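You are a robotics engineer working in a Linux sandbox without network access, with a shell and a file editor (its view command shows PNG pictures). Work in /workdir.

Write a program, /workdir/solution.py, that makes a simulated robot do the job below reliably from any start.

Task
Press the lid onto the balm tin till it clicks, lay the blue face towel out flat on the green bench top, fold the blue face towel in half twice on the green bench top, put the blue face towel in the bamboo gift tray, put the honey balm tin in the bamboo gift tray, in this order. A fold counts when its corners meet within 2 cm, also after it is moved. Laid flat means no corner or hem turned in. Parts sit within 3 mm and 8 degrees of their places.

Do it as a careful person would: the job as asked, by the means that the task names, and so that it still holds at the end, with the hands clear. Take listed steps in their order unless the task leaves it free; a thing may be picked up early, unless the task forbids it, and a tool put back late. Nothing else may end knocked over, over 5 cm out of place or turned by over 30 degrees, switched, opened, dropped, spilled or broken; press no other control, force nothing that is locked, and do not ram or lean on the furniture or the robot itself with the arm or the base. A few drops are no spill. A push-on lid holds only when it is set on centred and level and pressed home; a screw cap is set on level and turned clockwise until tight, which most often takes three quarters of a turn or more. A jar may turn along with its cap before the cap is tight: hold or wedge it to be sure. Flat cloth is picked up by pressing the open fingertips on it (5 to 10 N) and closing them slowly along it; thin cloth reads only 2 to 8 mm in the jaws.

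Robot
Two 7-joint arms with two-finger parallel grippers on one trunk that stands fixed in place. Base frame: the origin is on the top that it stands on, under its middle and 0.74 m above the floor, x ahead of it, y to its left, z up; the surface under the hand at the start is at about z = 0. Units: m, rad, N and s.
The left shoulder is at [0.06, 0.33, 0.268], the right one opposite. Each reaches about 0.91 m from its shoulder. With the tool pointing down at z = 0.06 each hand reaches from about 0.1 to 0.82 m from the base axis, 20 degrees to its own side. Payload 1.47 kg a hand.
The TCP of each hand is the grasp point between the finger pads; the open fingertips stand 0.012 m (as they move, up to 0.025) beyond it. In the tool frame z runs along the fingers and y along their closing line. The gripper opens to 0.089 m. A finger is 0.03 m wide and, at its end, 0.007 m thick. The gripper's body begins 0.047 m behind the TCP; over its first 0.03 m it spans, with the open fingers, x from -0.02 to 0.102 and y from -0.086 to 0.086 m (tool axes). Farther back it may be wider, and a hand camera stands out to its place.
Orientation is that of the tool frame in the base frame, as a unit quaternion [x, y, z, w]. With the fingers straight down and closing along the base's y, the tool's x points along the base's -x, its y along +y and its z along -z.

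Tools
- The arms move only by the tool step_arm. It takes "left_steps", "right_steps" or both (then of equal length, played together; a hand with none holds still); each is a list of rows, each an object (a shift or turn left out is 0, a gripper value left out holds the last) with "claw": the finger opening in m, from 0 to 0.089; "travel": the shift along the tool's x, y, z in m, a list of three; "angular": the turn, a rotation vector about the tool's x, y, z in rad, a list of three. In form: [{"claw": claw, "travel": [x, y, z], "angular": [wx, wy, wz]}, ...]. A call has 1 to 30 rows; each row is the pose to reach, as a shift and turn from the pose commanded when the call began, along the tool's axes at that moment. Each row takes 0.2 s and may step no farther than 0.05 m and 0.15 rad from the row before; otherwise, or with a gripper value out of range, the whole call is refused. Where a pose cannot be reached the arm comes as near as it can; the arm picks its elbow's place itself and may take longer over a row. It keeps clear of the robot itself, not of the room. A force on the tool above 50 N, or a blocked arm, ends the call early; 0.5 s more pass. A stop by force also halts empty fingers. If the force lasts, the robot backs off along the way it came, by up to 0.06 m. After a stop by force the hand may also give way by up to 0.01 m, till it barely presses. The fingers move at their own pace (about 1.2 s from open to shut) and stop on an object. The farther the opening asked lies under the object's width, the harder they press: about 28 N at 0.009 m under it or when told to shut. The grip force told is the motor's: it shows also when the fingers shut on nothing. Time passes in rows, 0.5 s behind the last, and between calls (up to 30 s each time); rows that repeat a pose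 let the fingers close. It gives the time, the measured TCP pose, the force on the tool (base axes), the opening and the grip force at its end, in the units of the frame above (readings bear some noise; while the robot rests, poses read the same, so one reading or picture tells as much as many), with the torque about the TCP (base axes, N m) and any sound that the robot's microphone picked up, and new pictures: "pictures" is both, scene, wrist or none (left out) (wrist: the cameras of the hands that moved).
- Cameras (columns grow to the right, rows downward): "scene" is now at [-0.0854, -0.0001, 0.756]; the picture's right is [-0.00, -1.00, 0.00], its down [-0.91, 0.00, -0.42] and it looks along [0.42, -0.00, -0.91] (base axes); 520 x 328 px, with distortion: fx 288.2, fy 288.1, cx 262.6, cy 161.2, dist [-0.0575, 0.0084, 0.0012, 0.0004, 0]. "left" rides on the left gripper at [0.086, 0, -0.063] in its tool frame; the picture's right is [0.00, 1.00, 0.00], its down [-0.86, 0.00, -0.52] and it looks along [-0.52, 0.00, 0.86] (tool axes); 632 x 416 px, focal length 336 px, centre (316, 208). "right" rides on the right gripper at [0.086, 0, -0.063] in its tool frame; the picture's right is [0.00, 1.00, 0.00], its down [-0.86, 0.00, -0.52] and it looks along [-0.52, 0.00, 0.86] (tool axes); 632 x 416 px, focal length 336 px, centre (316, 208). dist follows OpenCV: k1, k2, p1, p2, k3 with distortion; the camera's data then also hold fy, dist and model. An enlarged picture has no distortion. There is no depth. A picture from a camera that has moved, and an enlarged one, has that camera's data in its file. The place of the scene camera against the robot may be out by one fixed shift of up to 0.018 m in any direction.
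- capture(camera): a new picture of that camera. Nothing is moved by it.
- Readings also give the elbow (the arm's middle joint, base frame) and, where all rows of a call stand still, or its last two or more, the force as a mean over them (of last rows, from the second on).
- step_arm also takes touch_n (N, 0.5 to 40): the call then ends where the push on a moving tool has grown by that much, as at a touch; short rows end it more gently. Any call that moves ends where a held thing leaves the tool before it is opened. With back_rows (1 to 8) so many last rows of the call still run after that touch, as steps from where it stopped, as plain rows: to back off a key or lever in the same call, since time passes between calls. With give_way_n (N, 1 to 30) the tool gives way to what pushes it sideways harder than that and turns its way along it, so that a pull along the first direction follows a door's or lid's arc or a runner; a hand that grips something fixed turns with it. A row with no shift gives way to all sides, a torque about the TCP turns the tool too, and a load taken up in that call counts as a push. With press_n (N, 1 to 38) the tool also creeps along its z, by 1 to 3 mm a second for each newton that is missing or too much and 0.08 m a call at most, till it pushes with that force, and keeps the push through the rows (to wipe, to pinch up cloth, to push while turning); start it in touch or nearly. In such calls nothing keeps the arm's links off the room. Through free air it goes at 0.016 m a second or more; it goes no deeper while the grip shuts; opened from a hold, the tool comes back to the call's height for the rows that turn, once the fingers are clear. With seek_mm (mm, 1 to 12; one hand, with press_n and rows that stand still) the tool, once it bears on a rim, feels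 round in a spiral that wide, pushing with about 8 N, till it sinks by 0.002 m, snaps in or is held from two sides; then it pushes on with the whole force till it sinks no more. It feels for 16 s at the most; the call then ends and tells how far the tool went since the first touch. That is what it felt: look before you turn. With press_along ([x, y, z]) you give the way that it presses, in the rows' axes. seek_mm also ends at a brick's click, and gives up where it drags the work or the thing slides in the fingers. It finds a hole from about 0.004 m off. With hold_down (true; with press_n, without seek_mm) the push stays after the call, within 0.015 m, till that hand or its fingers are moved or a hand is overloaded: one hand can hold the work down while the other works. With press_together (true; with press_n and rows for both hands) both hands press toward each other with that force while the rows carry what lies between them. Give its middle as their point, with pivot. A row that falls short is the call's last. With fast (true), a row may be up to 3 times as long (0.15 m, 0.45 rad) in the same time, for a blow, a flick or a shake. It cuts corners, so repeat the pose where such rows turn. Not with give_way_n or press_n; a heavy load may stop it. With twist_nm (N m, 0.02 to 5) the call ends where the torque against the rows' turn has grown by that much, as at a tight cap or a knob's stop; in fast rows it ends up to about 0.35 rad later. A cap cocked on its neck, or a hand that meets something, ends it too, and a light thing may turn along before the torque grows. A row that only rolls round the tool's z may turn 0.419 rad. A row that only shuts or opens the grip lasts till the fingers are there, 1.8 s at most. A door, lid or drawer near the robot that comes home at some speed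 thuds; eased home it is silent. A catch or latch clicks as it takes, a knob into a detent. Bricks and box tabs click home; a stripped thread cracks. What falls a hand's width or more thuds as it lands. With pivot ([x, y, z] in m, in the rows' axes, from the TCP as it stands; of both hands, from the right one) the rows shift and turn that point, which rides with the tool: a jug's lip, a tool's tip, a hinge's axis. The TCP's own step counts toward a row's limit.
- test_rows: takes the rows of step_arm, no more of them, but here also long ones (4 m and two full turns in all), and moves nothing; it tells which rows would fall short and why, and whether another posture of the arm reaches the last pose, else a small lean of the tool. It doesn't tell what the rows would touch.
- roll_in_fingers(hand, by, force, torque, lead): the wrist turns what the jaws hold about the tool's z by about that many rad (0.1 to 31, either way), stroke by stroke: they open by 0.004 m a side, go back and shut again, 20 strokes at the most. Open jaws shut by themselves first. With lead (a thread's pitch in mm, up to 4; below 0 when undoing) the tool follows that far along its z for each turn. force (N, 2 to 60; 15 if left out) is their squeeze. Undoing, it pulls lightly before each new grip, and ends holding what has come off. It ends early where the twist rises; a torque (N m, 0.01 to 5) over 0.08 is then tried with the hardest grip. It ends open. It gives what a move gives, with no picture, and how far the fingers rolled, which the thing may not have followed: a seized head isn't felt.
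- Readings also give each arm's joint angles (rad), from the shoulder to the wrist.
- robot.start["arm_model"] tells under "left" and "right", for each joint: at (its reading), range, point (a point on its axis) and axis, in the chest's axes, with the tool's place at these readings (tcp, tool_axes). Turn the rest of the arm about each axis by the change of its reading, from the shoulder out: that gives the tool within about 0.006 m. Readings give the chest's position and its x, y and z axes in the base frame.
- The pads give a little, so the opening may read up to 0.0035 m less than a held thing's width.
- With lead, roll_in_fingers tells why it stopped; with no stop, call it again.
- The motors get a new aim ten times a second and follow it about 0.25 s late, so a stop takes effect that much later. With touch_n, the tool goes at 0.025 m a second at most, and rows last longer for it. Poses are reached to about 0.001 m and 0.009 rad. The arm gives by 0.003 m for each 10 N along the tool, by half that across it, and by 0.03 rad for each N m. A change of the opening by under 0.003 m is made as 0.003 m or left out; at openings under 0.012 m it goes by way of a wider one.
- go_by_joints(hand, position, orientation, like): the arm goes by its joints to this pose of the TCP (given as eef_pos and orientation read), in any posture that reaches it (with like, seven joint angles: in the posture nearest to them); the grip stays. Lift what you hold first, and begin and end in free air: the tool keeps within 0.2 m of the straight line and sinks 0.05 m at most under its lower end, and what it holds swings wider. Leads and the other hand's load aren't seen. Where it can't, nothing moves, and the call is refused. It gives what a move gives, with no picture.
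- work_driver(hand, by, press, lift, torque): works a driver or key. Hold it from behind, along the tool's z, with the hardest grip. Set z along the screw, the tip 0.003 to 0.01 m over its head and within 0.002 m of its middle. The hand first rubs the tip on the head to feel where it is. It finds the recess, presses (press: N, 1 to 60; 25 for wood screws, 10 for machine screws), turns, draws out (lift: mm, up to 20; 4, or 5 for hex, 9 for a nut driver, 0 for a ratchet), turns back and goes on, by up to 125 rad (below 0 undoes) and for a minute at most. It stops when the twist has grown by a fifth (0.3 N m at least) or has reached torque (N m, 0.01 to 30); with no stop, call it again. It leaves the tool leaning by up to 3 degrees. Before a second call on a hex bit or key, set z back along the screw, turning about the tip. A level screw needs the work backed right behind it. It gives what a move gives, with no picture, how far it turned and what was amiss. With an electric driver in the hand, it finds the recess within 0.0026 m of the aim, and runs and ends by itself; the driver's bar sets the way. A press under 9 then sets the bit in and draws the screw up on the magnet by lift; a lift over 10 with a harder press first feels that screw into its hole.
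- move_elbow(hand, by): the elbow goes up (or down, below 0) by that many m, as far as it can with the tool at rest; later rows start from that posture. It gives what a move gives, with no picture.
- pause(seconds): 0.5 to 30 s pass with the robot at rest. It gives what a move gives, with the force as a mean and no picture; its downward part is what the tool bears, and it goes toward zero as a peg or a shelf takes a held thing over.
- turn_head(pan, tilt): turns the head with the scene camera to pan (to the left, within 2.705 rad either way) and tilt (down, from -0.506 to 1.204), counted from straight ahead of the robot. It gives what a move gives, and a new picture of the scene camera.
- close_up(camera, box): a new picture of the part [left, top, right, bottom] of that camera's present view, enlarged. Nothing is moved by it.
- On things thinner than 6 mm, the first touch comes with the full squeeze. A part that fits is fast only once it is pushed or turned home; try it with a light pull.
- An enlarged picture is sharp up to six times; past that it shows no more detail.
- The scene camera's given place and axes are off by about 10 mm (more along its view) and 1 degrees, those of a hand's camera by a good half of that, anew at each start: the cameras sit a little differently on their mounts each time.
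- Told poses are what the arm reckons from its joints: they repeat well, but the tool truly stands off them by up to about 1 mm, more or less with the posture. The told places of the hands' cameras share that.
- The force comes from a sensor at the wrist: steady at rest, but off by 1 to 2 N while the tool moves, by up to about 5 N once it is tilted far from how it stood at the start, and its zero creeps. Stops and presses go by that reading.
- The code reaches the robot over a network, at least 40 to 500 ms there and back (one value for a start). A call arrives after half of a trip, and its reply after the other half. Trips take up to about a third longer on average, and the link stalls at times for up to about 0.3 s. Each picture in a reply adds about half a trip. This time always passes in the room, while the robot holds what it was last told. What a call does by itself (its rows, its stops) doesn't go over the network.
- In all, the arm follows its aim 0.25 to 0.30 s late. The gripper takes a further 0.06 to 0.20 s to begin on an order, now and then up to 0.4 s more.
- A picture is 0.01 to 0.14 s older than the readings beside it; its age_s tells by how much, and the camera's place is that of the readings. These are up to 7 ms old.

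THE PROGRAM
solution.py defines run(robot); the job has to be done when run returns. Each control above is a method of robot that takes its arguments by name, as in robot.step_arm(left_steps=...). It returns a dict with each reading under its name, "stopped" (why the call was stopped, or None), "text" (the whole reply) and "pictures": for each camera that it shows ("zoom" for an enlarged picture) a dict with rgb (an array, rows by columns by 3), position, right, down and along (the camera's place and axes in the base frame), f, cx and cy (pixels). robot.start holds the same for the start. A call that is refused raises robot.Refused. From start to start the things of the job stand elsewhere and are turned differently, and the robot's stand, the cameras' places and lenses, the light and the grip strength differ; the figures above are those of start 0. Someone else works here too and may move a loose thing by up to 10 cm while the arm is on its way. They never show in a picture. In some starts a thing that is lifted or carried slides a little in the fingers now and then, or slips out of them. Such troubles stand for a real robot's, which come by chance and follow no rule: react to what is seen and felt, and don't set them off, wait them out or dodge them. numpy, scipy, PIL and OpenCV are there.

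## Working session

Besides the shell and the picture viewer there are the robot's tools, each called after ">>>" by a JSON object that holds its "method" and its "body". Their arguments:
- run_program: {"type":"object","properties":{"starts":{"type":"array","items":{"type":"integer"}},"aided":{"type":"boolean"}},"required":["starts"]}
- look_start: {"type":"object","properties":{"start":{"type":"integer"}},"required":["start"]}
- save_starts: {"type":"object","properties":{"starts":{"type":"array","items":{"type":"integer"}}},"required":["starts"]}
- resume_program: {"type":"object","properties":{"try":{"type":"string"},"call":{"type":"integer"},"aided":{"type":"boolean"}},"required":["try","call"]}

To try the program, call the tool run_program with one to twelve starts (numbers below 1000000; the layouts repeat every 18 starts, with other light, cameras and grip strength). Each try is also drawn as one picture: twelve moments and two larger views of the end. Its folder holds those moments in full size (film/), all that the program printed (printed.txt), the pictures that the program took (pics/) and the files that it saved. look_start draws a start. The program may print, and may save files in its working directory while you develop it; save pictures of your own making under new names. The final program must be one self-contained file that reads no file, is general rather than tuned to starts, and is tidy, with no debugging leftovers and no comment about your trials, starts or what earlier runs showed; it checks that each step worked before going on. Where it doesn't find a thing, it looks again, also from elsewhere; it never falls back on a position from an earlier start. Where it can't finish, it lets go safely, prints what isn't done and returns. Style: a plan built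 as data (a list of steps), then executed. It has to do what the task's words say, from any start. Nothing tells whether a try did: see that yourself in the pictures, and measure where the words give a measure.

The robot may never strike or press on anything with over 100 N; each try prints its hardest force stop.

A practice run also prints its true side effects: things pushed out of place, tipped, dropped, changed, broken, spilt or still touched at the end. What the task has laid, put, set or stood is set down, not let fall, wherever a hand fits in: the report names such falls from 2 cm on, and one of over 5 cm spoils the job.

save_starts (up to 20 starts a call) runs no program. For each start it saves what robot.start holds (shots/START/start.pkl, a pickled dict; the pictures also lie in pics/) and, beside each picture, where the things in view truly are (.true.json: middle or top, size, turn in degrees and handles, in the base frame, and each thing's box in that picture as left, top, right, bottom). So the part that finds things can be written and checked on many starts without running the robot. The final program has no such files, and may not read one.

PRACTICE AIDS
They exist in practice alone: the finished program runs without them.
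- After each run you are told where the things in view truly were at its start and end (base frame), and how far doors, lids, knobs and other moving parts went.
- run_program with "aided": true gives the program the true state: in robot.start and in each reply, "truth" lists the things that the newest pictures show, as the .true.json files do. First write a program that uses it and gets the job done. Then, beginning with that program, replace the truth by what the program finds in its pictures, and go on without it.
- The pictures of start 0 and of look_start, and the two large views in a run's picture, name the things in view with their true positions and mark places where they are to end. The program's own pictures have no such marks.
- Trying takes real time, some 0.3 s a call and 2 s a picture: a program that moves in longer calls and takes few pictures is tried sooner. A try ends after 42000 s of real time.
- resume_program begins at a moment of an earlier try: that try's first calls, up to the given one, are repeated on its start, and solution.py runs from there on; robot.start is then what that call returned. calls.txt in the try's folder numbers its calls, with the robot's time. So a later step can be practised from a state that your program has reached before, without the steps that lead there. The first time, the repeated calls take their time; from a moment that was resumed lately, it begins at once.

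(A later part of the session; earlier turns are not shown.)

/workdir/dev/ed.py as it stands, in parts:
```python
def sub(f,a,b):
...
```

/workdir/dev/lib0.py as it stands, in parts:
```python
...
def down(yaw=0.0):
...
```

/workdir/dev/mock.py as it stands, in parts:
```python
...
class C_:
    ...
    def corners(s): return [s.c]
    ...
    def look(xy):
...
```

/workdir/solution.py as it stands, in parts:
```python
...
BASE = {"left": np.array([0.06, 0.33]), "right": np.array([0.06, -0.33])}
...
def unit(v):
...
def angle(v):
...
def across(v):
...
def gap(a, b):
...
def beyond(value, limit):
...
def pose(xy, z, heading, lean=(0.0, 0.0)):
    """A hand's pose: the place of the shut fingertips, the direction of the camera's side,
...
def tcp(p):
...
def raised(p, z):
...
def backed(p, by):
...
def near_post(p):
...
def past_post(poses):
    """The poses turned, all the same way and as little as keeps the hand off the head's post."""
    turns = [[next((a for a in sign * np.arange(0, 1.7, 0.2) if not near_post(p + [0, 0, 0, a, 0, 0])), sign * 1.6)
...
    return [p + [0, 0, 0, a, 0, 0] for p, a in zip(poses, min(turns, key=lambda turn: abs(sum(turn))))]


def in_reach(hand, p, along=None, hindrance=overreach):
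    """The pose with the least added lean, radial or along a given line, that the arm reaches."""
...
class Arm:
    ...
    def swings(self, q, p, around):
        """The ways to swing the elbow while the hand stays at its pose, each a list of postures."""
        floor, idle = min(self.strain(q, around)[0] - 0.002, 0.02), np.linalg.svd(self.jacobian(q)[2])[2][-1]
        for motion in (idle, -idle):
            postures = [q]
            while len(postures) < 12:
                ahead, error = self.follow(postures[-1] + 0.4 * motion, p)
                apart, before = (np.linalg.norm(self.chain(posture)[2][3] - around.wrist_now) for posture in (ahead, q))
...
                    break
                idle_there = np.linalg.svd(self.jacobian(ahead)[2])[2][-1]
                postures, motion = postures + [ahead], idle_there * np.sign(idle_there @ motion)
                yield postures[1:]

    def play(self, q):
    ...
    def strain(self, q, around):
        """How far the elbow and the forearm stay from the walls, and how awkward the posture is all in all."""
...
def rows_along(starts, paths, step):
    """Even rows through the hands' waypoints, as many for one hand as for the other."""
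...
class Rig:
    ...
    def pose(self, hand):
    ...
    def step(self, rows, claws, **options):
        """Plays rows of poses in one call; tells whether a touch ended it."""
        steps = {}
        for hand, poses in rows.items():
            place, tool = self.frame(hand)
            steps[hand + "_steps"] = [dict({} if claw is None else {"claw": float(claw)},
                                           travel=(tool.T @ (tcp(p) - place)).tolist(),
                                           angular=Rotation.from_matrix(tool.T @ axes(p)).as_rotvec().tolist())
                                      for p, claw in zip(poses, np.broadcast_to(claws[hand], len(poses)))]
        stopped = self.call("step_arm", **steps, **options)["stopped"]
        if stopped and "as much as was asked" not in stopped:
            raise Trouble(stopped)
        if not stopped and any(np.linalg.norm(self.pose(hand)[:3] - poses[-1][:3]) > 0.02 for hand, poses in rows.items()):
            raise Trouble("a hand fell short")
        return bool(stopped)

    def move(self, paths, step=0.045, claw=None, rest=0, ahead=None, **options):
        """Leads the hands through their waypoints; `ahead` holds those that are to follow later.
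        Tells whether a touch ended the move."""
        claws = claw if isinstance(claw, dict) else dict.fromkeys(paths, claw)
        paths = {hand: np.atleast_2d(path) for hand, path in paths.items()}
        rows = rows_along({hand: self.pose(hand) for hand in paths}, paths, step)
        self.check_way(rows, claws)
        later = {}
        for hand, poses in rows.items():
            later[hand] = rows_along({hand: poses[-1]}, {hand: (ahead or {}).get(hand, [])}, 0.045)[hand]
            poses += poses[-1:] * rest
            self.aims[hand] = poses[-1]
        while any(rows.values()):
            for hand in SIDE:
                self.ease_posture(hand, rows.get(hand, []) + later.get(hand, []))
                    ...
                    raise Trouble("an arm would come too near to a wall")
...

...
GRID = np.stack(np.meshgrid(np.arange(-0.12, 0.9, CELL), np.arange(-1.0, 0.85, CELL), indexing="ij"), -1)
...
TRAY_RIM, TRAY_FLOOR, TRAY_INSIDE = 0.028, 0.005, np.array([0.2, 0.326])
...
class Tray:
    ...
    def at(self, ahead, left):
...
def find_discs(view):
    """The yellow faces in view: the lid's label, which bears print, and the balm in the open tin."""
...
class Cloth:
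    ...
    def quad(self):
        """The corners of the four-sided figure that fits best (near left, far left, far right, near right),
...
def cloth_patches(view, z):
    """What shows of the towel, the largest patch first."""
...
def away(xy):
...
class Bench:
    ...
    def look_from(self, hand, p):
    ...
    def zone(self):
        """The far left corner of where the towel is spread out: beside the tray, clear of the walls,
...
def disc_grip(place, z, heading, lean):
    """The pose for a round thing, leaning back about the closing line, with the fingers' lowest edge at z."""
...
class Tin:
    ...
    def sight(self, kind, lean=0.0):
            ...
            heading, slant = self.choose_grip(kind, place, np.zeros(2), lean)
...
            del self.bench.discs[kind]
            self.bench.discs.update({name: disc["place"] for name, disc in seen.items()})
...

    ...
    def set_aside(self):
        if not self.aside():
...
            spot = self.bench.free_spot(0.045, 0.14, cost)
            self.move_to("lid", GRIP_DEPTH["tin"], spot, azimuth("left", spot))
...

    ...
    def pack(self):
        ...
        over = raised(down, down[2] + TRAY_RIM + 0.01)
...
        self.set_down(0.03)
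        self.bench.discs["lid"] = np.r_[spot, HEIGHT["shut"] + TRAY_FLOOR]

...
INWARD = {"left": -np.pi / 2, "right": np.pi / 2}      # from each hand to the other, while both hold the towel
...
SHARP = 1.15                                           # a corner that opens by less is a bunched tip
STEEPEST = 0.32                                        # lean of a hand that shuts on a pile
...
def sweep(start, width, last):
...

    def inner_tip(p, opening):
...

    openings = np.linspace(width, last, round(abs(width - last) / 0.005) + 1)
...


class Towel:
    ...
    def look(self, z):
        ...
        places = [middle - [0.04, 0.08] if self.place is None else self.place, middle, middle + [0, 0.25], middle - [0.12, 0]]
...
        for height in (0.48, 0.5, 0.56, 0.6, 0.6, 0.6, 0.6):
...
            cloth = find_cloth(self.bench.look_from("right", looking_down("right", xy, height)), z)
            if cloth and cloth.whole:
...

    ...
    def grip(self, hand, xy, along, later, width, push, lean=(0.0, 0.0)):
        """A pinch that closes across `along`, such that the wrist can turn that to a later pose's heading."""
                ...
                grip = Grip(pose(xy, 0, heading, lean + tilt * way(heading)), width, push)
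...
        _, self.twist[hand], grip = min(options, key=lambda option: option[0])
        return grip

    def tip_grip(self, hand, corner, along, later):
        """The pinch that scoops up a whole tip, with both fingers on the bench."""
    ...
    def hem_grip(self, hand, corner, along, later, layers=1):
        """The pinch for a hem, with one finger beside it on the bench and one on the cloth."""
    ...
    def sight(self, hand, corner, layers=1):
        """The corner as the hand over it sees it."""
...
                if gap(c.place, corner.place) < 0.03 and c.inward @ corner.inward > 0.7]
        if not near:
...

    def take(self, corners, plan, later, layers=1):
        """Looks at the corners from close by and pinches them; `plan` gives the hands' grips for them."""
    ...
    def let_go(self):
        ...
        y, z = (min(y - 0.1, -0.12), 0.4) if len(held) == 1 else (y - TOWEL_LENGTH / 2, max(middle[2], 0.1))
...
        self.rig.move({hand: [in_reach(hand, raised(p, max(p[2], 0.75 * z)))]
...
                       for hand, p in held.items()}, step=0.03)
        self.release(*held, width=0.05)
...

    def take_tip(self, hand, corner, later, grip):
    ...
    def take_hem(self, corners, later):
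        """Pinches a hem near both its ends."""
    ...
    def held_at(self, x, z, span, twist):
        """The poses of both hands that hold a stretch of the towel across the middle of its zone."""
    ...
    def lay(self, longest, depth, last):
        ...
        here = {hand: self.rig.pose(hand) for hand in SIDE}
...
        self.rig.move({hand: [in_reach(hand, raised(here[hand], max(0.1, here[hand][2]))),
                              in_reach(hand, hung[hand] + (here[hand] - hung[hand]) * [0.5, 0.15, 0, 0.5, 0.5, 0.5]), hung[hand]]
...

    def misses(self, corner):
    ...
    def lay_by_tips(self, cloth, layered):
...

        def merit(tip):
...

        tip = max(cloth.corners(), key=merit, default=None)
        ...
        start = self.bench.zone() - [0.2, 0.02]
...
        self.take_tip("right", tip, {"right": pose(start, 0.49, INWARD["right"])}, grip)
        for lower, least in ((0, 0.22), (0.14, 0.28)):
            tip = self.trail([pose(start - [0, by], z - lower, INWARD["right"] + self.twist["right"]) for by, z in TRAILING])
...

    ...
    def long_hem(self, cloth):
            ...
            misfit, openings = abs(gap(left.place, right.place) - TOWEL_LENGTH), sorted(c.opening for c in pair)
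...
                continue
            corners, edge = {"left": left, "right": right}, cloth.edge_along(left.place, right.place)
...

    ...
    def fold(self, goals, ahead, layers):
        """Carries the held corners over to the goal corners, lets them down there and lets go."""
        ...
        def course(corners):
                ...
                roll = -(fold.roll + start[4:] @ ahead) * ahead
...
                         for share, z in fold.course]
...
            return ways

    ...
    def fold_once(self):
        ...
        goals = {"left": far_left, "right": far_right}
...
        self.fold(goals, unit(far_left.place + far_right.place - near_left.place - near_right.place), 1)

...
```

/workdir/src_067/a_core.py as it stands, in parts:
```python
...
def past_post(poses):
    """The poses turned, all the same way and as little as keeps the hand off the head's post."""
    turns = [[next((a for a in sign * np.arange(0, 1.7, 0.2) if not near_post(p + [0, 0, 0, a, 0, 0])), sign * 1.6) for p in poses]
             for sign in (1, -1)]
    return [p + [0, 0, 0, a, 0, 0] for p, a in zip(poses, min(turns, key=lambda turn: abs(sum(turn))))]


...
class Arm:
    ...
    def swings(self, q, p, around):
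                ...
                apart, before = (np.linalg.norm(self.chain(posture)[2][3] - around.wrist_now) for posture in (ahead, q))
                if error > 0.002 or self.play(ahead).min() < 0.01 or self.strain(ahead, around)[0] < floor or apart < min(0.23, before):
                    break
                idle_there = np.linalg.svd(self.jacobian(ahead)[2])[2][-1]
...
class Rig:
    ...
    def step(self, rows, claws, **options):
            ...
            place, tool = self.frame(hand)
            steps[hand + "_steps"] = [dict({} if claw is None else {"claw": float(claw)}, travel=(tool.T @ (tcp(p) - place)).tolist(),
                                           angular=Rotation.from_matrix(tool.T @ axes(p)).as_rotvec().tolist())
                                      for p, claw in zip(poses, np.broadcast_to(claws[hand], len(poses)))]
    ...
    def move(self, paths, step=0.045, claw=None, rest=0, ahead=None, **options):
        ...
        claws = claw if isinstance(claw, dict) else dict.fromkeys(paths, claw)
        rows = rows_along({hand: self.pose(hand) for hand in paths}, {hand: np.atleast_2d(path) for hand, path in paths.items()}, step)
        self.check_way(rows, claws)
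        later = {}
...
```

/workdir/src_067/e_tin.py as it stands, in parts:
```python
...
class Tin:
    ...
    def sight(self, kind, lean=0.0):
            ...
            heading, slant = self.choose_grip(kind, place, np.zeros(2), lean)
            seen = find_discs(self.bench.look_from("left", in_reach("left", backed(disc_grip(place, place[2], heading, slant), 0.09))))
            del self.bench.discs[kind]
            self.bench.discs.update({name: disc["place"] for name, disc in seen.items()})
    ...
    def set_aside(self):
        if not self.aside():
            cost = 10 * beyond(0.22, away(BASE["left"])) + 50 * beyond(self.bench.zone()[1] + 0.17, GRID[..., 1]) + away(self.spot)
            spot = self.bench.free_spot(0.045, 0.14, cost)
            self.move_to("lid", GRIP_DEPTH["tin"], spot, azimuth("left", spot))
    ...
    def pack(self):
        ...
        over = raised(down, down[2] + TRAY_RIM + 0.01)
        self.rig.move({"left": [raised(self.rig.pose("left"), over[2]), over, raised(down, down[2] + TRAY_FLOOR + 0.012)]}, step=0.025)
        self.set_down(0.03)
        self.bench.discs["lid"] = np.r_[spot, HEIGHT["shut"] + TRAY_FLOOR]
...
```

```bash
cd /workdir && cat src/f_towel.py
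```

```text
# ---------------------------------------------------------------- the towel

HOVER = 0.085
INWARD = {"left": -np.pi / 2, "right": np.pi / 2}      # from each hand to the other, while both hold the towel
TRAILING = [(0, 0.49), (0.08, 0.435), (0.25, 0.355), (0.37, 0.245)]                           # to the right and up
LAYING = [(0.03, 1.0), (0.25, 0.91), (0.56, 0.68), (0.86, 0.37), (1.05, 0.12), (1.12, 0.06)]  # ahead and up, in towel widths
NEAREST = 0.16                                         # that the towel may hang ahead of the robot
LEAST_SPREAD = (0.3, 0.55, 0.8, 0.85, 0.85, np.inf)    # for one more round by a hem, after so many in a row
SHARP = 1.15                                           # a corner that opens by less is a bunched tip
STEEPEST = 0.32                                        # lean of a hand that shuts on a pile

# How the towel is pinched at a hem when it lies in so many layers: its sides, the grip's distance from the corner,
# the opening, the lean and the push, and the opening down to which the inner finger keeps its place.
Pile = namedtuple("Pile", "sides inset width lean push swept")
PILES = {1: Pile((TOWEL_WIDTH, TOWEL_LENGTH), 0.02, 0.038, 0.087, 7, None),
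         2: Pile((0.146, 0.421), 0.045, 0.046, 0.135, 7, 0.02),
         4: Pile((0.149, 0.209), 0.06, 0.088, 0.13, 10, 0.032)}
PACKED_SIDES = (0.148, 0.192)

# How it is folded from there: the hands' course (share of the way, height) and their lean at its end, how far the pinch
# drags the towel, and how far short of their goal and aside of it the fingers let go. The first fold is laid a little
# aside, because the outer layer of the second one comes out short by the crease's girth.
Fold = namedtuple("Fold", "course roll drag short aside")
FOLDS = {1: Fold([(0.03, 0.04), (0.2, 0.08), (0.45, 0.09), (0.7, 0.06), (0.86, 0.04), (1, 0.024)],
                 0.15, 0.015, 0.031, {"left": 0.01, "right": -0.007}),
         2: Fold([(0.03, 0.04), (0.2, 0.10), (0.45, 0.13), (0.7, 0.09), (0.86, 0.055), (0.95, 0.045), (1, 0.032)],
                 0.45, 0.0, 0.032, {"right": 0.002})}

Grip = namedtuple("Grip", "pose width push")


def sweep(start, width, last):
    """The poses and openings of a leaning hand that shuts or opens at the end of a pile. The finger on the pile stays
    where it is, so that the layers don't slide on each other; the other one sweeps along the bench."""
    line = across(way(start[3]))
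    onto, lean = line * np.sign(line @ start[4:]), abs(line @ start[4:])

    def inner_tip(p, opening):
        return backed(p, shortening(opening))[:3] + opening / 2 * axes(p)[:, 1] * np.sign(axes(p)[:2, 1] @ onto)

    openings = np.linspace(width, last, round(abs(width - last) / 0.005) + 1)
    poses = [start + np.r_[0, 0, 0, 0, (min(STEEPEST, lean * (width + 0.007) / (opening + 0.007)) - lean) * onto] for opening in openings]
    return [p + np.r_[inner_tip(start, width) - inner_tip(p, opening), 0, 0, 0] for p, opening in zip(poses, openings)], list(openings)


class Towel:
    """Both hands' work on the towel."""

    def __init__(self, rig, bench):
        self.rig, self.bench = rig, bench
        self.place, self.cloth, self.corners = None, None, None
        self.twist = {}             # of each holding hand's heading against the way to the other grip
        self.hung_by = None         # where the point lies that the towel last hung by: the tip farthest from it is a true corner
        self.missed = []            # where grips led to nothing
        self.tip_rounds, self.hem_rounds = 0, 0     # in a row

    def look(self, z):
        """Looks down on the whole towel."""
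        self.bench.park("left")
        middle = self.bench.zone() - [TOWEL_WIDTH / 2, TOWEL_LENGTH / 2]
        places = [middle - [0.04, 0.08] if self.place is None else self.place, middle, middle + [0, 0.25], middle - [0.12, 0]]
        for height in (0.48, 0.5, 0.56, 0.6, 0.6, 0.6, 0.6):
            xy = np.clip((places.pop(0) if places else middle) + [0.02, 0], [0.3, self.rig.walls[1] + 0.22], [self.rig.walls[0] - 0.15, 0.2])
            cloth = find_cloth(self.bench.look_from("right", looking_down("right", xy, height)), z)
            if cloth and cloth.whole:
                self.cloth, self.place = cloth, cloth.middle
                return cloth
            if cloth:
                places.insert(0, (cloth.points.min(0) + cloth.points.max(0)) / 2)
        raise Trouble("the towel is not in sight as a whole")

    def lies_in(self, layers, stray=0.012, margins=(0.016, 0.016), border=0.024):
        """Looks whether the towel lies in its zone as a rectangle of so many layers, with its length across the bench."""
        self.cloth = None
        quad, misfit = self.look(0.002 + 0.003 * layers).quad()
        self.corners = [Corner(quad[i], [unit(quad[j % 4] - quad[i]) for j in (i - 1, i + 1)]) for i in range(4)]
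        sides, inside = np.linalg.norm(np.roll(quad, -1, 0) - quad, axis=1).reshape(2, 2), self.bench.zone() - quad
        slack = 0.01 * layers + np.array([0.03, 0.05])
        return (misfit < stray and (np.abs(sides - PILES[layers].sides) < margins).all() and self.cloth.smooth(border)
                and abs(self.leftward()[0]) < 0.16 + 0.01 * layers
                and (inside > -slack).all() and (inside < slack.max() + (TOWEL_WIDTH, TOWEL_LENGTH)).all())

    def leftward(self):
        near_left, far_left, far_right, near_right = self.corners
        return unit(near_left.place + far_left.place - near_right.place - far_right.place)

    def hindrance(self, hand, p, width=0.02):
        """How far a pose is out of the arm's reach, or too near to a wall for the hand to come and go."""
        return overreach(hand, p) + 2 * max(self.rig.crowding(there, width) for there in (p, backed(p, HOVER)))

    def grip(self, hand, xy, along, later, width, push, lean=(0.0, 0.0)):
        """A pinch that closes across `along`, such that the wrist can turn that to a later pose's heading."""
        options = []
        for twist in np.pi * np.arange(-2, 3):
            heading = later[3] + wrap(angle(along) - later[3]) + twist
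            winding = max(abs(heading - azimuth(hand, xy)), abs(later[3] + twist - azimuth(hand, later)))
            for tilt in np.arange(-0.6, 0.61, 0.025) if winding < 3 else []:
                grip = Grip(pose(xy, 0, heading, lean + tilt * way(heading)), width, push)
                options.append((5 * beyond(winding, 2.3) + 0.5 * (twist != 0) + 50 * self.hindrance(hand, *grip[:2]) + abs(tilt), twist, grip))
        _, self.twist[hand], grip = min(options, key=lambda option: option[0])
        return grip

    def tip_grip(self, hand, corner, along, later):
        """The pinch that scoops up a whole tip, with both fingers on the bench."""
        return self.grip(hand, corner.place + 0.035 * corner.inward, along, later, 0.065 if corner.opening < SHARP else 0.08, 7)

    def top_grip(self, hand, corner, along, later):
        """The pinch for a pleat of the top layer alone, with both fingers on the cloth."""
        return self.grip(hand, corner.place + 0.065 * corner.inward, along, later, 0.04, 7)

    def hem_grip(self, hand, corner, along, later, layers=1):
        """The pinch for a hem, with one finger beside it on the bench and one on the cloth."""
        hem = max(corner.edges, key=lambda edge: edge @ along)
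        onto = across(hem) * np.sign(across(hem) @ corner.inward)
        pile = PILES[layers]
        xy = corner.place + pile.inset * hem + (pile.width / 2 - (0.007 if layers == 1 else 0.008)) * onto
        return self.grip(hand, xy, along, later, pile.width, pile.push, pile.lean * onto)

    def sight(self, hand, corner, layers=1):
        """The corner as the hand over it sees it."""
        near = [c for patch in cloth_patches(self.bench.look(hand), 0.002 + 0.003 * layers) for c in patch.corners(15 if layers == 1 else 24)
                if gap(c.place, corner.place) < 0.03 and c.inward @ corner.inward > 0.7]
        if not near:
            raise Trouble("the towel's corner is not where it showed")
        return min(near, key=lambda c: gap(c.place, corner.place))

    def take(self, corners, plan, later, layers=1):
        """Looks at the corners from close by and pinches them; `plan` gives the hands' grips for them."""
        grips = plan(corners)
        self.rig.travel({hand: backed(grip.pose, HOVER) for hand, grip in grips.items()}, rest=1,
                        claw={hand: grip.width for hand, grip in grips.items()}, ahead=self.outlook(grips, later))
        self.pinch(plan({hand: self.sight(hand, corner, layers) for hand, corner in corners.items()}), later, layers)

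    def outlook(self, grips, later):
        return {hand: [backed(p, -0.015), in_reach(hand, raised(p, 0.1)), later[hand] + [0, 0, 0, self.twist[hand], 0, 0]]
                for hand, (p, _, _) in grips.items()}

    def pinch(self, grips, later, layers=1):
        """Sets the open fingertips down and closes them slowly while they press."""
        widths = {hand: grip.width for hand, grip in grips.items()}

        def down_to(*heights):
            return {hand: [backed(p, z - shortening(width)) for z in heights] for hand, (p, width, _) in grips.items()}

        self.rig.move(down_to(0.06, 0.03), step=0.02, claw=widths, rest=1, ahead=self.outlook(grips, later))
        self.rig.move(down_to(-0.006), step=0.005, touch_n=2.5)
        push = max(grip.push for grip in grips.values())
        if layers == 1:
            self.rig.call("step_arm", press_n=push,
                          **{hand + "_steps": [{"claw": width}] * 3 + [{"claw": width / 2}] for hand, width in widths.items()})
        else:
            (hand, width), = widths.items()
            poses, openings = sweep(self.rig.pose(hand), width, PILES[layers].swept)
            self.rig.step({hand: poses[:1] * 3 + poses}, {hand: [width] * 3 + openings}, press_n=push)
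        self.rig.set_claw(grips, 0, press_n=push)
        self.check_hold(*grips)

    def check_hold(self, *hands):
        for hand in hands:
            if not self.rig.holds(hand):
                raise Trouble(f"the {hand} hand doesn't hold the towel")

    def release(self, *hands, width=0.02):
        self.rig.set_claw(hands, max(width, *(self.rig.width(hand) + 0.012 for hand in hands)))
        self.rig.move({hand: in_reach(hand, backed(self.rig.pose(hand), 0.07)) for hand in hands}, step=0.025)

    def ease_off(self, hand):
        """Pins the held pile down with the inner finger and swings the other one away, so that the layers unbend in place."""
        self.rig.move({hand: raised(self.rig.pose(hand), 0.0)}, step=0.004, touch_n=3)
        self.rig.call("step_arm", press_n=8, **{hand + "_steps": [{}] * 3})
        poses, openings = sweep(self.rig.pose(hand), self.rig.width(hand), 0.085)
        self.rig.step({hand: poses[1:]}, {hand: openings[1:]}, press_n=8)
        self.rig.move({hand: raised(self.rig.pose(hand), 0.08)}, step=0.02)

    def let_go(self):
        """Lays the towel down on the bench, drawn out away from the robot, if it is in the air."""
        held = {hand: self.rig.pose(hand) for hand in SIDE if self.rig.holds(hand) and self.rig.pose(hand)[2] > 0.06}
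        if not held:
            return
        if len(held) == 1:
            self.bench.park(*SIDE.keys() - held)
        (x, y), middle = self.bench.zone(), np.mean(list(held.values()), axis=0)
        y, z = (min(y - 0.1, -0.12), 0.4) if len(held) == 1 else (y - TOWEL_LENGTH / 2, max(middle[2], 0.1))
        self.rig.move({hand: [in_reach(hand, raised(p, max(p[2], 0.75 * z)))]
                       + [in_reach(hand, pose((ahead, y + p[1] - middle[1]), up, p[3])) for ahead, up in ((max(0.2, x - 0.36), z), (x - 0.06, 0.05))]
                       for hand, p in held.items()}, step=0.03)
        self.release(*held, width=0.05)
        self.place, self.hung_by, self.missed = np.array([x - 0.2, y]), np.array([x - 0.06, y]), []

    def take_tip(self, hand, corner, later, grip):
        self.take({hand: corner}, lambda seen: {hand: grip(hand, seen[hand], seen[hand].inward, later[hand])}, later)

    def hem_grips(self, corners, later):
        along = unit(corners["left"].place - corners["right"].place)
        return {hand: (self.tip_grip if corner.opening < SHARP else self.hem_grip)(hand, corner, -SIDE[hand] * along, later[hand])
                for hand, corner in corners.items()}

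    def take_hem(self, corners, later):
        """Pinches a hem near both its ends."""
        self.take(corners, lambda seen: self.hem_grips(seen, later), later)

    def held_at(self, x, z, span, twist):
        """The poses of both hands that hold a stretch of the towel across the middle of its zone."""
        middle = self.bench.zone()[1] - TOWEL_LENGTH / 2
        return {hand: in_reach(hand, pose((x, middle + SIDE[hand] * span / 2), z, INWARD[hand] + twist.get(hand, 0)), way(0))
                for hand in SIDE}

    def lay(self, longest, depth, last):
        """Hangs the towel up between the hands, draws it taut and lays it down away from the robot."""
        first = max(NEAREST, last - 1.12 * depth)
        here = {hand: self.rig.pose(hand) for hand in SIDE}
        hung = self.held_at(first, 1.1 * depth, min(np.linalg.norm((here["left"] - here["right"])[:3]), longest - 0.01) - 0.01, self.twist)
        self.rig.move({hand: [in_reach(hand, raised(here[hand], max(0.1, here[hand][2]))),
                              in_reach(hand, hung[hand] + (here[hand] - hung[hand]) * [0.5, 0.15, 0, 0.5, 0.5, 0.5]), hung[hand]]
                       for hand in SIDE}, step=0.035, rest=2)
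        self.rig.move(self.held_at(first, 1.1 * depth, longest, self.twist), step=0.004, touch_n=2)
        self.check_hold(*SIDE)
        span = gap(self.rig.pose("left"), self.rig.pose("right")) - 0.004
        path = [self.held_at(first + (last - first) * ahead / 1.12, up * depth, span, self.twist) for ahead, up in LAYING]
        self.rig.move({hand: [poses[hand] for poses in path] for hand in SIDE}, step=0.03)
        self.release(*SIDE)
        self.place, self.hung_by, self.missed = self.bench.zone() - [depth / 2, TOWEL_LENGTH / 2], path[-1]["right"][:2], []

    def misses(self, corner):
        return sum(gap(corner.place, place) < 0.03 for place in self.missed)

    def lay_by_tips(self, cloth, layered):
        """Lifts the towel by a tip, trails it over the bench and lays it out by that tip and the trailing one."""
        later, origin = self.held_at(0.2, 0.3, 0.45, {}), cloth.middle if self.hung_by is None else self.hung_by

        def merit(tip):
            return ((tip.place @ (1, 0.2 * (cloth.spread < 0.35)) if layered else gap(tip.place, origin)) - 0.02 * tip.opening - 0.15 * self.misses(tip)
                    - 10 * self.hindrance("right", *self.tip_grip("right", tip, tip.inward, later["right"])[:2]))

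        tip = max(cloth.corners(), key=merit, default=None)
        if tip is None:
            raise Trouble("the towel shows no corner")
        self.tip_rounds, self.hem_rounds = self.tip_rounds + 1, 0
        self.missed.append(tip.place)
        start = self.bench.zone() - [0.2, 0.02]
        self.take_tip("right", tip, {"right": pose(start, 0.49, INWARD["right"])}, self.top_grip if layered or self.tip_rounds % 3 == 0 else self.tip_grip)
        for lower, least in ((0, 0.22), (0.14, 0.28)):
            tip = self.trail([pose(start - [0, by], z - lower, INWARD["right"] + self.twist["right"]) for by, z in TRAILING])
            if tip and tip.place[1] - self.rig.pose("right")[1] > least:
                self.take_tip("left", tip, later, self.tip_grip)
                return self.lay(0.47, 0.24, self.bench.zone()[0] - 0.045)
        self.let_go()

    def trail(self, poses):
        """Hangs the towel from the right hand and draws it along the bench; gives the tip that trails."""
        self.bench.park("left")
        here, poses = self.rig.pose("right"), [in_reach("right", p) for p in poses]
        rising = [raised(here, max(here[2], 0.12)), raised((here + poses[0]) / 2, poses[0][2] - 0.09)]
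        self.rig.move({"right": [in_reach("right", p) for p in rising] + poses[:1]}, rest=3, ahead={"right": poses})
        self.rig.move({"right": poses}, step=0.035)
        self.check_hold("right")
        cloth = find_cloth(self.bench.look_from("left", looking_down("left", poses[0][:2] - [0, 0.02], 0.33)))
        return max(cloth.corners() if cloth else [], key=lambda c: c.place[1], default=None)

    def long_hem(self, cloth):
        """The corners at the ends of a long hem that lies open on top and within reach, if there is one."""
        later, options = self.held_at(0.2, 0.3, 0.37, {}), []
        for pair in combinations(cloth.corners(), 2):
            left, right = sorted(pair, key=lambda c: -c.place[1])
            misfit, openings = abs(gap(left.place, right.place) - TOWEL_LENGTH), sorted(c.opening for c in pair)
            if misfit > (0.03 if self.hem_rounds else 0.06) or not SHARP < openings[1] < 2.0 or left.place[1] - right.place[1] < 0.2:
                continue
            corners, edge = {"left": left, "right": right}, cloth.edge_along(left.place, right.place)
            grips = self.hem_grips(corners, later)
            hindrance = max(self.hindrance(hand, *grip[:2]) for hand, grip in grips.items())
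            if edge > 0.015 and hindrance < 0.012 and self.misses(left) + self.misses(right) < 4:
                lean = max(np.linalg.norm(grip.pose[4:]) for grip in grips.values())
                options.append((misfit + hindrance + 0.02 * lean + 0.025 * (openings[0] < SHARP) - min(edge, 0.04), corners))
        return min(options, key=lambda option: option[0])[1] if options else None

    def fetch(self, cloth):
        """Lifts the towel off the tray by a pleat and lays it on the bench."""
        tray = self.bench.tray
        inside = [tray.at(ahead, left) for ahead in (-0.04, 0, 0.04) for left in np.arange(-0.24, 0.12, 0.02) if abs(left + 0.165) > 0.04]
        xy = max(inside, key=lambda p: cloth.depth(p) - 0.03 * sum(gap(p, place) < 0.02 for place in self.missed))
        self.missed.append(xy)
        later = {"left": pose(xy, 0.3, -0.6)}
        grips = {"left": self.grip("left", xy, tray.axes[0], later["left"], 0.04, 6)}
        self.bench.park("right")
        self.rig.travel({"left": backed(grips["left"].pose, HOVER)}, claw=0.04)
        self.pinch(grips, later)
        self.rig.move({"left": raised(self.rig.pose("left"), 0.1)})
        self.let_go()

    def spread(self):
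        """One round towards a flat towel: by a long hem if one shows and hems have been of use so far, else by two tips."""
        cloth = self.cloth or self.look(0.005)
        if sum(self.bench.tray.holds(point, 0) for point in cloth.points) > 60:
            return self.fetch(cloth)
        quad, stray = cloth.quad()
        layered = stray < 0.025 and cloth.spread < 0.75 and all(abs(unit(quad[i] - quad[i - 1]) @ unit(quad[i - 1] - quad[i - 2])) < 0.3 for i in range(4))
        corners = None if layered or cloth.spread < LEAST_SPREAD[self.hem_rounds] else self.long_hem(cloth)
        if corners is None:
            return self.lay_by_tips(cloth, layered)
        self.missed += [corner.place for corner in corners.values()]
        self.take_hem(corners, self.held_at(0.2, 0.3, 0.37, {}))
        self.lay(TOWEL_LENGTH - 0.02, TOWEL_WIDTH, self.bench.zone()[0] - 0.02)
        self.tip_rounds, self.hem_rounds = 0, self.hem_rounds + 1

    def flat(self):
        return self.lies_in(1)

    def fold(self, goals, ahead, layers):
        """Carries the held corners over to the goal corners, lets them down there and lets go."""
        starts, fold = {hand: self.rig.pose(hand) for hand in goals}, FOLDS[layers]

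        def course(corners):
            ways = {}
            for hand, corner in corners.items():
                start, hem = starts[hand], min(corner.edges, key=lambda edge: abs(edge @ ahead))
                end = corner.place + (PILES[layers].inset + fold.aside[hand]) * hem - fold.short * ahead
                roll = -(fold.roll + start[4:] @ ahead) * ahead
                ways[hand] = [in_reach(hand, pose(start[:2] + share * (end - start[:2]), z, start[3], start[4:] + min(1, share / 0.7) * roll),
                                       across(ahead), self.hindrance) for share, z in fold.course]
            return ways

        dragged = {hand: Corner(corner.place - fold.drag * ahead, corner.edges) for hand, corner in goals.items()}
        self.rig.move({hand: poses[:-1] for hand, poses in course(dragged).items()}, step=0.025, rest=2)
        seen = {hand: self.sight(hand, corner, layers) for hand, corner in dragged.items()}
        self.rig.move({hand: poses[-1] for hand, poses in course(seen).items()}, step=0.01)
        self.check_hold(*goals)
        self.release(*goals, width=0.015 + 0.005 * layers)
        self.place = np.mean([corner.place for corner in goals.values()], axis=0) - 0.08 * ahead

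    def fold_once(self):
        """Folds the near hem onto the far one."""
        near_left, far_left, far_right, near_right = self.corners
        goals = {"left": far_left, "right": far_right}
        self.take_hem({"left": near_left, "right": near_right}, {hand: pose(goal.place, 0, INWARD[hand]) for hand, goal in goals.items()})
        self.fold(goals, unit(far_left.place + far_right.place - near_left.place - near_right.place), 1)

    def folded_once(self):
        return self.lies_in(2, 0.012, (0.009, 0.013))

    def take_end(self, hand, corner, towards, layers, later):
        """Pinches all layers of a short side."""
        along = unit(towards.place - corner.place)
        self.take({hand: corner}, lambda seen: {hand: self.hem_grip(hand, seen[hand], along, pose(later, 0, angle(along)), layers)},
                  {hand: in_reach(hand, pose(later, 0.06, angle(along)))}, layers)

    def fold_twice(self):
        """Folds the left end onto the right one, so that the crease faces the tray."""
        near_left, far_left, far_right, _ = self.corners
        self.take_end("right", far_left, near_left, 2, far_right.place)
        self.fold({"right": far_right}, -self.leftward(), 2)

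    def folded_twice(self):
        return self.lies_in(4, 0.014, (0.009, 0.016), 0.018)

    def pack(self):
        """Draws the folded towel over the tray's rim and lets it down inside. It is held by its crease,
        so that all layers trail straight behind the hand, which stays low."""
        near_left, far_left, far_right, _ = self.corners
        self.bench.find_tray()
        tray, ahead = self.bench.tray, self.leftward()
        hand = "left" if overreach("left", pose((near_left.place + far_left.place) / 2, 0, 0)) < 0.015 else "right"
        self.bench.park(*SIDE.keys() - {hand})
        self.take_end(hand, far_left, near_left, 4, tray.middle)
        if self.rig.width(hand) < 0.012:
            raise Trouble(f"the {hand} hand doesn't hold all four layers")
        held = self.rig.pose(hand)
        turn = wrap(angle(tray.length) - angle(ahead))
        aside = gap(near_left.place, far_left.place) / 2 - PILES[4].inset
        end = gap(far_left.place, far_right.place) - TRAY_INSIDE[1] / 2 - 0.03
        lean = Rotation.from_rotvec([0, 0, turn]).apply(np.r_[held[4:], 0])[:2]
        path = [in_reach(hand, pose(tray.at(aside, left), z, held[3] + turn, lean))
                for left, z in ((-0.32, 0.04), (-0.19, 0.06), (end - 0.09, 0.06), (end - 0.04, 0.04), (end, 0.025))
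                if left > tray.local(held)[1] + 0.04]
        self.rig.move({hand: [raised(held, 0.03) + np.r_[0.015 * ahead, 0, 0, 0, 0]] + path}, step=0.022)
        self.check_hold(hand)
        self.ease_off(hand)
        self.place = tray.middle

    def packed(self):
        """Looks whether the towel lies inside the tray, still folded."""
        cloth = find_cloth(self.bench.find_tray(), 0.018)
        if cloth is None or not cloth.whole:
            return False
        quad, misfit = cloth.quad()
        sides = np.linalg.norm(np.roll(quad, -1, 0) - quad, axis=1).reshape(2, 2)
        return (self.bench.tray.holds(cloth.points, -0.006) and misfit < 0.015 and cloth.smooth(0.0155)
                and (np.abs(sides - PACKED_SIDES) < (0.02, 0.03)).all())
```

```bash
cd /workdir && cat src/z_plan.py; cat dev/ed.py; for f in src/*.py; do awk -v f=$f 'length>130 {print f":"NR": "length}' $f; done
```

```text
# ---------------------------------------------------------------- the plan

Step = namedtuple("Step", "name do check tries rescue", defaults=[None])


def make_plan(rig):
    bench = Bench(rig)
    tin, towel = Tin(rig, bench), Towel(rig, bench)
    return [
        Step("find the bench's edges and the tray", bench.survey, bench.surveyed, 2),
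        Step("stand the tin on the bench", tin.stand, tin.stands, 6),
        Step("set the lid on the tin", tin.cover, tin.covered, 6),
        Step("press the lid till it clicks", tin.press, tin.shut, 4),
        Step("set the tin out of the towel's way", tin.set_aside, tin.aside, 4),
        Step("lay the towel out flat", towel.spread, towel.flat, 24, towel.let_go),
        Step("fold the towel in half", towel.fold_once, towel.folded_once, 7, towel.let_go),
        Step("fold the towel in half again", towel.fold_twice, towel.folded_twice, 6, towel.let_go),
        Step("put the towel in the tray", towel.pack, towel.packed, 4, towel.let_go),
        Step("put the tin in the tray", tin.pack, tin.packed, 4),
        Step("take the hands clear", bench.park, bench.clear, 2),
    ]


def attempt(action):
    """Carries an action out; gives its result, or the trouble that ended it. A view that can't be made sense of is one too."""
    try:
        return action()
    except (Trouble, ValueError, ArithmeticError, LookupError, cv2.error) as trouble:
        print(f"  trouble: {trouble}")
        return trouble


def holds(step):
    result = attempt(step.check)
    return not isinstance(result, Exception) and bool(result)


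def execute(plan, rig):
    """Does the steps in order. After each, it falls back to the last step whose result still holds.
    Gives the steps that are not done."""
    done, tries = 0, Counter()
    while done < len(plan) and tries[done] < plan[done].tries:
        step = plan[done]
        tries[done] += 1
        print(step.name)
        if isinstance(attempt(step.do), Exception):
            for action in filter(None, (step.rescue, rig.set_free)):
                attempt(action)
        done += 1
        while done and not holds(plan[done - 1]):
            done -= 1
    return plan[done:]


def run(robot):
    rig = Rig(robot)
    plan = make_plan(rig)
    undone = execute(plan, rig)
    if undone:
        attempt(rig.set_free)
        attempt(plan[-1].do)
        print("Not done: " + "; ".join(step.name for step in undone))
    else:
        print("The job is done.")
def sub(f,a,b):
    s=open(f).read(); assert s.count(a)==1,(f,a,s.count(a)); open(f,'w').write(s.replace(a,b))
def between(f,a,b,new):
    s=open(f).read(); i=s.index(a); j=s.index(b,i) if b else len(s); open(f,'w').write(s[:i]+new+s[j:])
A,B,C,D,T,F,Z=['/workdir/src/'+n+'.py' for n in 'a_core b_sight c_cloth d_work e_tin f_towel z_plan'.split()]
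src/a_core.py:121: 131
src/a_core.py:182: 136
src/a_core.py:314: 134
src/a_core.py:328: 135
src/e_tin.py:57: 135
src/e_tin.py:207: 131
src/e_tin.py:234: 135
src/f_towel.py:44: 138
src/f_towel.py:45: 135
src/f_towel.py:65: 141
src/f_towel.py:101: 143
src/f_towel.py:123: 141
src/f_towel.py:187: 149
src/f_towel.py:214: 139
src/f_towel.py:234: 152
src/f_towel.py:243: 155
src/f_towel.py:268: 133
src/f_towel.py:281: 138
src/f_towel.py:298: 155
src/f_towel.py:320: 142
src/f_towel.py:336: 138
src/f_towel.py:345: 132
```

```bash
cd /workdir && rm -rf src_067 && cp -r src src_067 && cat > /tmp/w.py <<'EOF'
exec(open('dev/ed.py').read())
sub(A,'''    turns = [[next((a for a in sign * np.arange(0, 1.7, 0.2) if not near_post(p + [0, 0, 0, a, 0, 0])), sign * 1.6) for p in poses]
             for sign in (1, -1)]''','''    turns = [[next((a for a in sign * np.arange(0, 1.7, 0.2) if not near_post(p + [0, 0, 0, a, 0, 0])), sign * 1.6)
              for p in poses] for sign in (1, -1)]''')
sub(A,'''                if error > 0.002 or self.play(ahead).min() < 0.01 or self.strain(ahead, around)[0] < floor or apart < min(0.23, before):
''','''                if (error > 0.002 or self.play(ahead).min() < 0.01 or self.strain(ahead, around)[0] < floor
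                        or apart < min(0.23, before)):
''')
sub(A,'''            steps[hand + "_steps"] = [dict({} if claw is None else {"claw": float(claw)}, travel=(tool.T @ (tcp(p) - place)).tolist(),
''','''            steps[hand + "_steps"] = [dict({} if claw is None else {"claw": float(claw)},
                                           travel=(tool.T @ (tcp(p) - place)).tolist(),
''')
sub(A,'''        rows = rows_along({hand: self.pose(hand) for hand in paths}, {hand: np.atleast_2d(path) for hand, path in paths.items()}, step)
''','''        paths = {hand: np.atleast_2d(path) for hand, path in paths.items()}
        rows = rows_along({hand: self.pose(hand) for hand in paths}, paths, step)
''')
sub(T,'''            seen = find_discs(self.bench.look_from("left", in_reach("left", backed(disc_grip(place, place[2], heading, slant), 0.09))))
''','''            hover = in_reach("left", backed(disc_grip(place, place[2], heading, slant), 0.09))
            seen = find_discs(self.bench.look_from("left", hover))
''')
sub(T,'''            cost = 10 * beyond(0.22, away(BASE["left"])) + 50 * beyond(self.bench.zone()[1] + 0.17, GRID[..., 1]) + away(self.spot)
''','''            cost = (10 * beyond(0.22, away(BASE["left"])) + 50 * beyond(self.bench.zone()[1] + 0.17, GRID[..., 1])
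                    + away(self.spot))
''')
sub(T,'''        self.rig.move({"left": [raised(self.rig.pose("left"), over[2]), over, raised(down, down[2] + TRAY_FLOOR + 0.012)]}, step=0.025)
''','''        inside = raised(down, down[2] + TRAY_FLOOR + 0.012)
        self.rig.move({"left": [raised(self.rig.pose("left"), over[2]), over, inside]}, step=0.025)
''')
sub(F,'''    poses = [start + np.r_[0, 0, 0, 0, (min(STEEPEST, lean * (width + 0.007) / (opening + 0.007)) - lean) * onto] for opening in openings]
    return [p + np.r_[inner_tip(start, width) - inner_tip(p, opening), 0, 0, 0] for p, opening in zip(poses, openings)], list(openings)
''','''    leans = np.minimum(STEEPEST, lean * (width + 0.007) / (openings + 0.007))
    tilted = [start + np.r_[0, 0, 0, 0, (there - lean) * onto] for there in leans]
    poses = [p + np.r_[inner_tip(start, width) - inner_tip(p, opening), 0, 0, 0] for p, opening in zip(tilted, openings)]
    return poses, list(openings)
''')
sub(F,'''        for height in (0.48, 0.5, 0.56, 0.6, 0.6, 0.6, 0.6):
            xy = np.clip((places.pop(0) if places else middle) + [0.02, 0], [0.3, self.rig.walls[1] + 0.22], [self.rig.walls[0] - 0.15, 0.2])
''','''        bounds = [0.3, self.rig.walls[1] + 0.22], [self.rig.walls[0] - 0.15, 0.2]
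        for height in (0.48, 0.5, 0.56, 0.6, 0.6, 0.6, 0.6):
            xy = np.clip((places.pop(0) if places else middle) + [0.02, 0], *bounds)
''')
sub(F,'''                options.append((5 * beyond(winding, 2.3) + 0.5 * (twist != 0) + 50 * self.hindrance(hand, *grip[:2]) + abs(tilt), twist, grip))
''','''                cost = 5 * beyond(winding, 2.3) + 0.5 * (twist != 0) + 50 * self.hindrance(hand, *grip[:2]) + abs(tilt)
                options.append((cost, twist, grip))
''')
sub(F,'''        near = [c for patch in cloth_patches(self.bench.look(hand), 0.002 + 0.003 * layers) for c in patch.corners(15 if layers == 1 else 24)
''','''        patches = cloth_patches(self.bench.look(hand), 0.002 + 0.003 * layers)
        near = [c for patch in patches for c in patch.corners(15 if layers == 1 else 24)
''')
sub(F,'''        self.rig.move({hand: [in_reach(hand, raised(p, max(p[2], 0.75 * z)))]
                       + [in_reach(hand, pose((ahead, y + p[1] - middle[1]), up, p[3])) for ahead, up in ((max(0.2, x - 0.36), z), (x - 0.06, 0.05))]
''','''        course = (max(0.2, x - 0.36), z), (x - 0.06, 0.05)
        self.rig.move({hand: [in_reach(hand, raised(p, max(p[2], 0.75 * z)))]
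                       + [in_reach(hand, pose((ahead, y + p[1] - middle[1]), up, p[3])) for ahead, up in course]
''')
sub(F,'''        hung = self.held_at(first, 1.1 * depth, min(np.linalg.norm((here["left"] - here["right"])[:3]), longest - 0.01) - 0.01, self.twist)
''','''        apart = np.linalg.norm((here["left"] - here["right"])[:3])
        hung = self.held_at(first, 1.1 * depth, min(apart, longest - 0.01) - 0.01, self.twist)
''')
sub(F,'''            return ((tip.place @ (1, 0.2 * (cloth.spread < 0.35)) if layered else gap(tip.place, origin)) - 0.02 * tip.opening - 0.15 * self.misses(tip)
                    - 10 * self.hindrance("right", *self.tip_grip("right", tip, tip.inward, later["right"])[:2]))
''','''            distance = tip.place @ (1, 0.2 * (cloth.spread < 0.35)) if layered else gap(tip.place, origin)
            hindrance = self.hindrance("right", *self.tip_grip("right", tip, tip.inward, later["right"])[:2])
            return distance - 0.02 * tip.opening - 0.15 * self.misses(tip) - 10 * hindrance
''')
sub(F,'''        self.take_tip("right", tip, {"right": pose(start, 0.49, INWARD["right"])}, self.top_grip if layered or self.tip_rounds % 3 == 0 else self.tip_grip)
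''','''        grip = self.top_grip if layered or self.tip_rounds % 3 == 0 else self.tip_grip
        self.take_tip("right", tip, {"right": pose(start, 0.49, INWARD["right"])}, grip)
''')
sub(F,'''            if misfit > (0.03 if self.hem_rounds else 0.06) or not SHARP < openings[1] < 2.0 or left.place[1] - right.place[1] < 0.2:
''','''            if (misfit > (0.03 if self.hem_rounds else 0.06) or not SHARP < openings[1] < 2.0
                    or left.place[1] - right.place[1] < 0.2):
''')
sub(F,'''        inside = [tray.at(ahead, left) for ahead in (-0.04, 0, 0.04) for left in np.arange(-0.24, 0.12, 0.02) if abs(left + 0.165) > 0.04]
''','''        inside = [tray.at(ahead, left) for ahead in (-0.04, 0, 0.04) for left in np.arange(-0.24, 0.12, 0.02)
                  if abs(left + 0.165) > 0.04]
''')
sub(F,'''        layered = stray < 0.025 and cloth.spread < 0.75 and all(abs(unit(quad[i] - quad[i - 1]) @ unit(quad[i - 1] - quad[i - 2])) < 0.3 for i in range(4))
''','''        layered = stray < 0.025 and cloth.spread < 0.75 and all(
            abs(unit(quad[i] - quad[i - 1]) @ unit(quad[i - 1] - quad[i - 2])) < 0.3 for i in range(4))
''')
sub(F,'''                ways[hand] = [in_reach(hand, pose(start[:2] + share * (end - start[:2]), z, start[3], start[4:] + min(1, share / 0.7) * roll),
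                                       across(ahead), self.hindrance) for share, z in fold.course]
''','''                poses = [pose(start[:2] + share * (end - start[:2]), z, start[3], start[4:] + min(1, share / 0.7) * roll)
                         for share, z in fold.course]
                ways[hand] = [in_reach(hand, p, across(ahead), self.hindrance) for p in poses]
''')
sub(F,'''        self.take_hem({"left": near_left, "right": near_right}, {hand: pose(goal.place, 0, INWARD[hand]) for hand, goal in goals.items()})
''','''        later = {hand: pose(goal.place, 0, INWARD[hand]) for hand, goal in goals.items()}
        self.take_hem({"left": near_left, "right": near_right}, later)
''')
sub(F,'''        self.take({hand: corner}, lambda seen: {hand: self.hem_grip(hand, seen[hand], along, pose(later, 0, angle(along)), layers)},
''','''        self.take({hand: corner},
                  lambda seen: {hand: self.hem_grip(hand, seen[hand], along, pose(later, 0, angle(along)), layers)},
''')
EOF
python3 /tmp/w.py && cat src/[a-z]_*.py > solution.py && python3 -m py_compile solution.py && awk 'length>130' solution.py | wc -l && wc -l solution.py && (timeout 500 python3 dev/mock.py 0 2 2>&1 | tail -8)
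```

```text
0
1510 solution.py
(0.693, -0.49) min room 0.029 post 0.063 other 0.246 mean room,post,calls,gbj,held,cpu [  0.04   0.08   0.28 118.5   36.     8.     8.33]
(0.643, -0.49) min room 0.039 post 0.067 other 0.278 mean room,post,calls,gbj,held,cpu [  0.06   0.1    0.31 112.    36.5    9.     7.25]
(0.643, -0.54) min room 0.040 post 0.080 other 0.275 mean room,post,calls,gbj,held,cpu [  0.04   0.1    0.32 107.    26.    10.5    5.45]
(0.693, -0.59) min room 0.049 post 0.134 other 0.306 mean room,post,calls,gbj,held,cpu [  0.06   0.14   0.33 104.5   15.     2.5    4.59]
   (0.593, -0.69) 1 room 0.077 fold2 1 ['fold2: the right hand would come too near to a wall']
(0.593, -0.69) min room 0.074 post 0.086 other 0.253 mean room,post,calls,gbj,held,cpu [  0.08   0.1    0.26 115.5   35.5    8.5    5.69]
(0.693, -0.79) min room 0.059 post 0.122 other 0.270 mean room,post,calls,gbj,held,cpu [  0.07   0.12   0.28 108.5   30.5   10.5    5.09]
(0.693, -0.69) min room 0.081 post 0.119 other 0.300 mean room,post,calls,gbj,held,cpu [  0.09   0.12   0.32 106.    19.     1.5    4.69]
```

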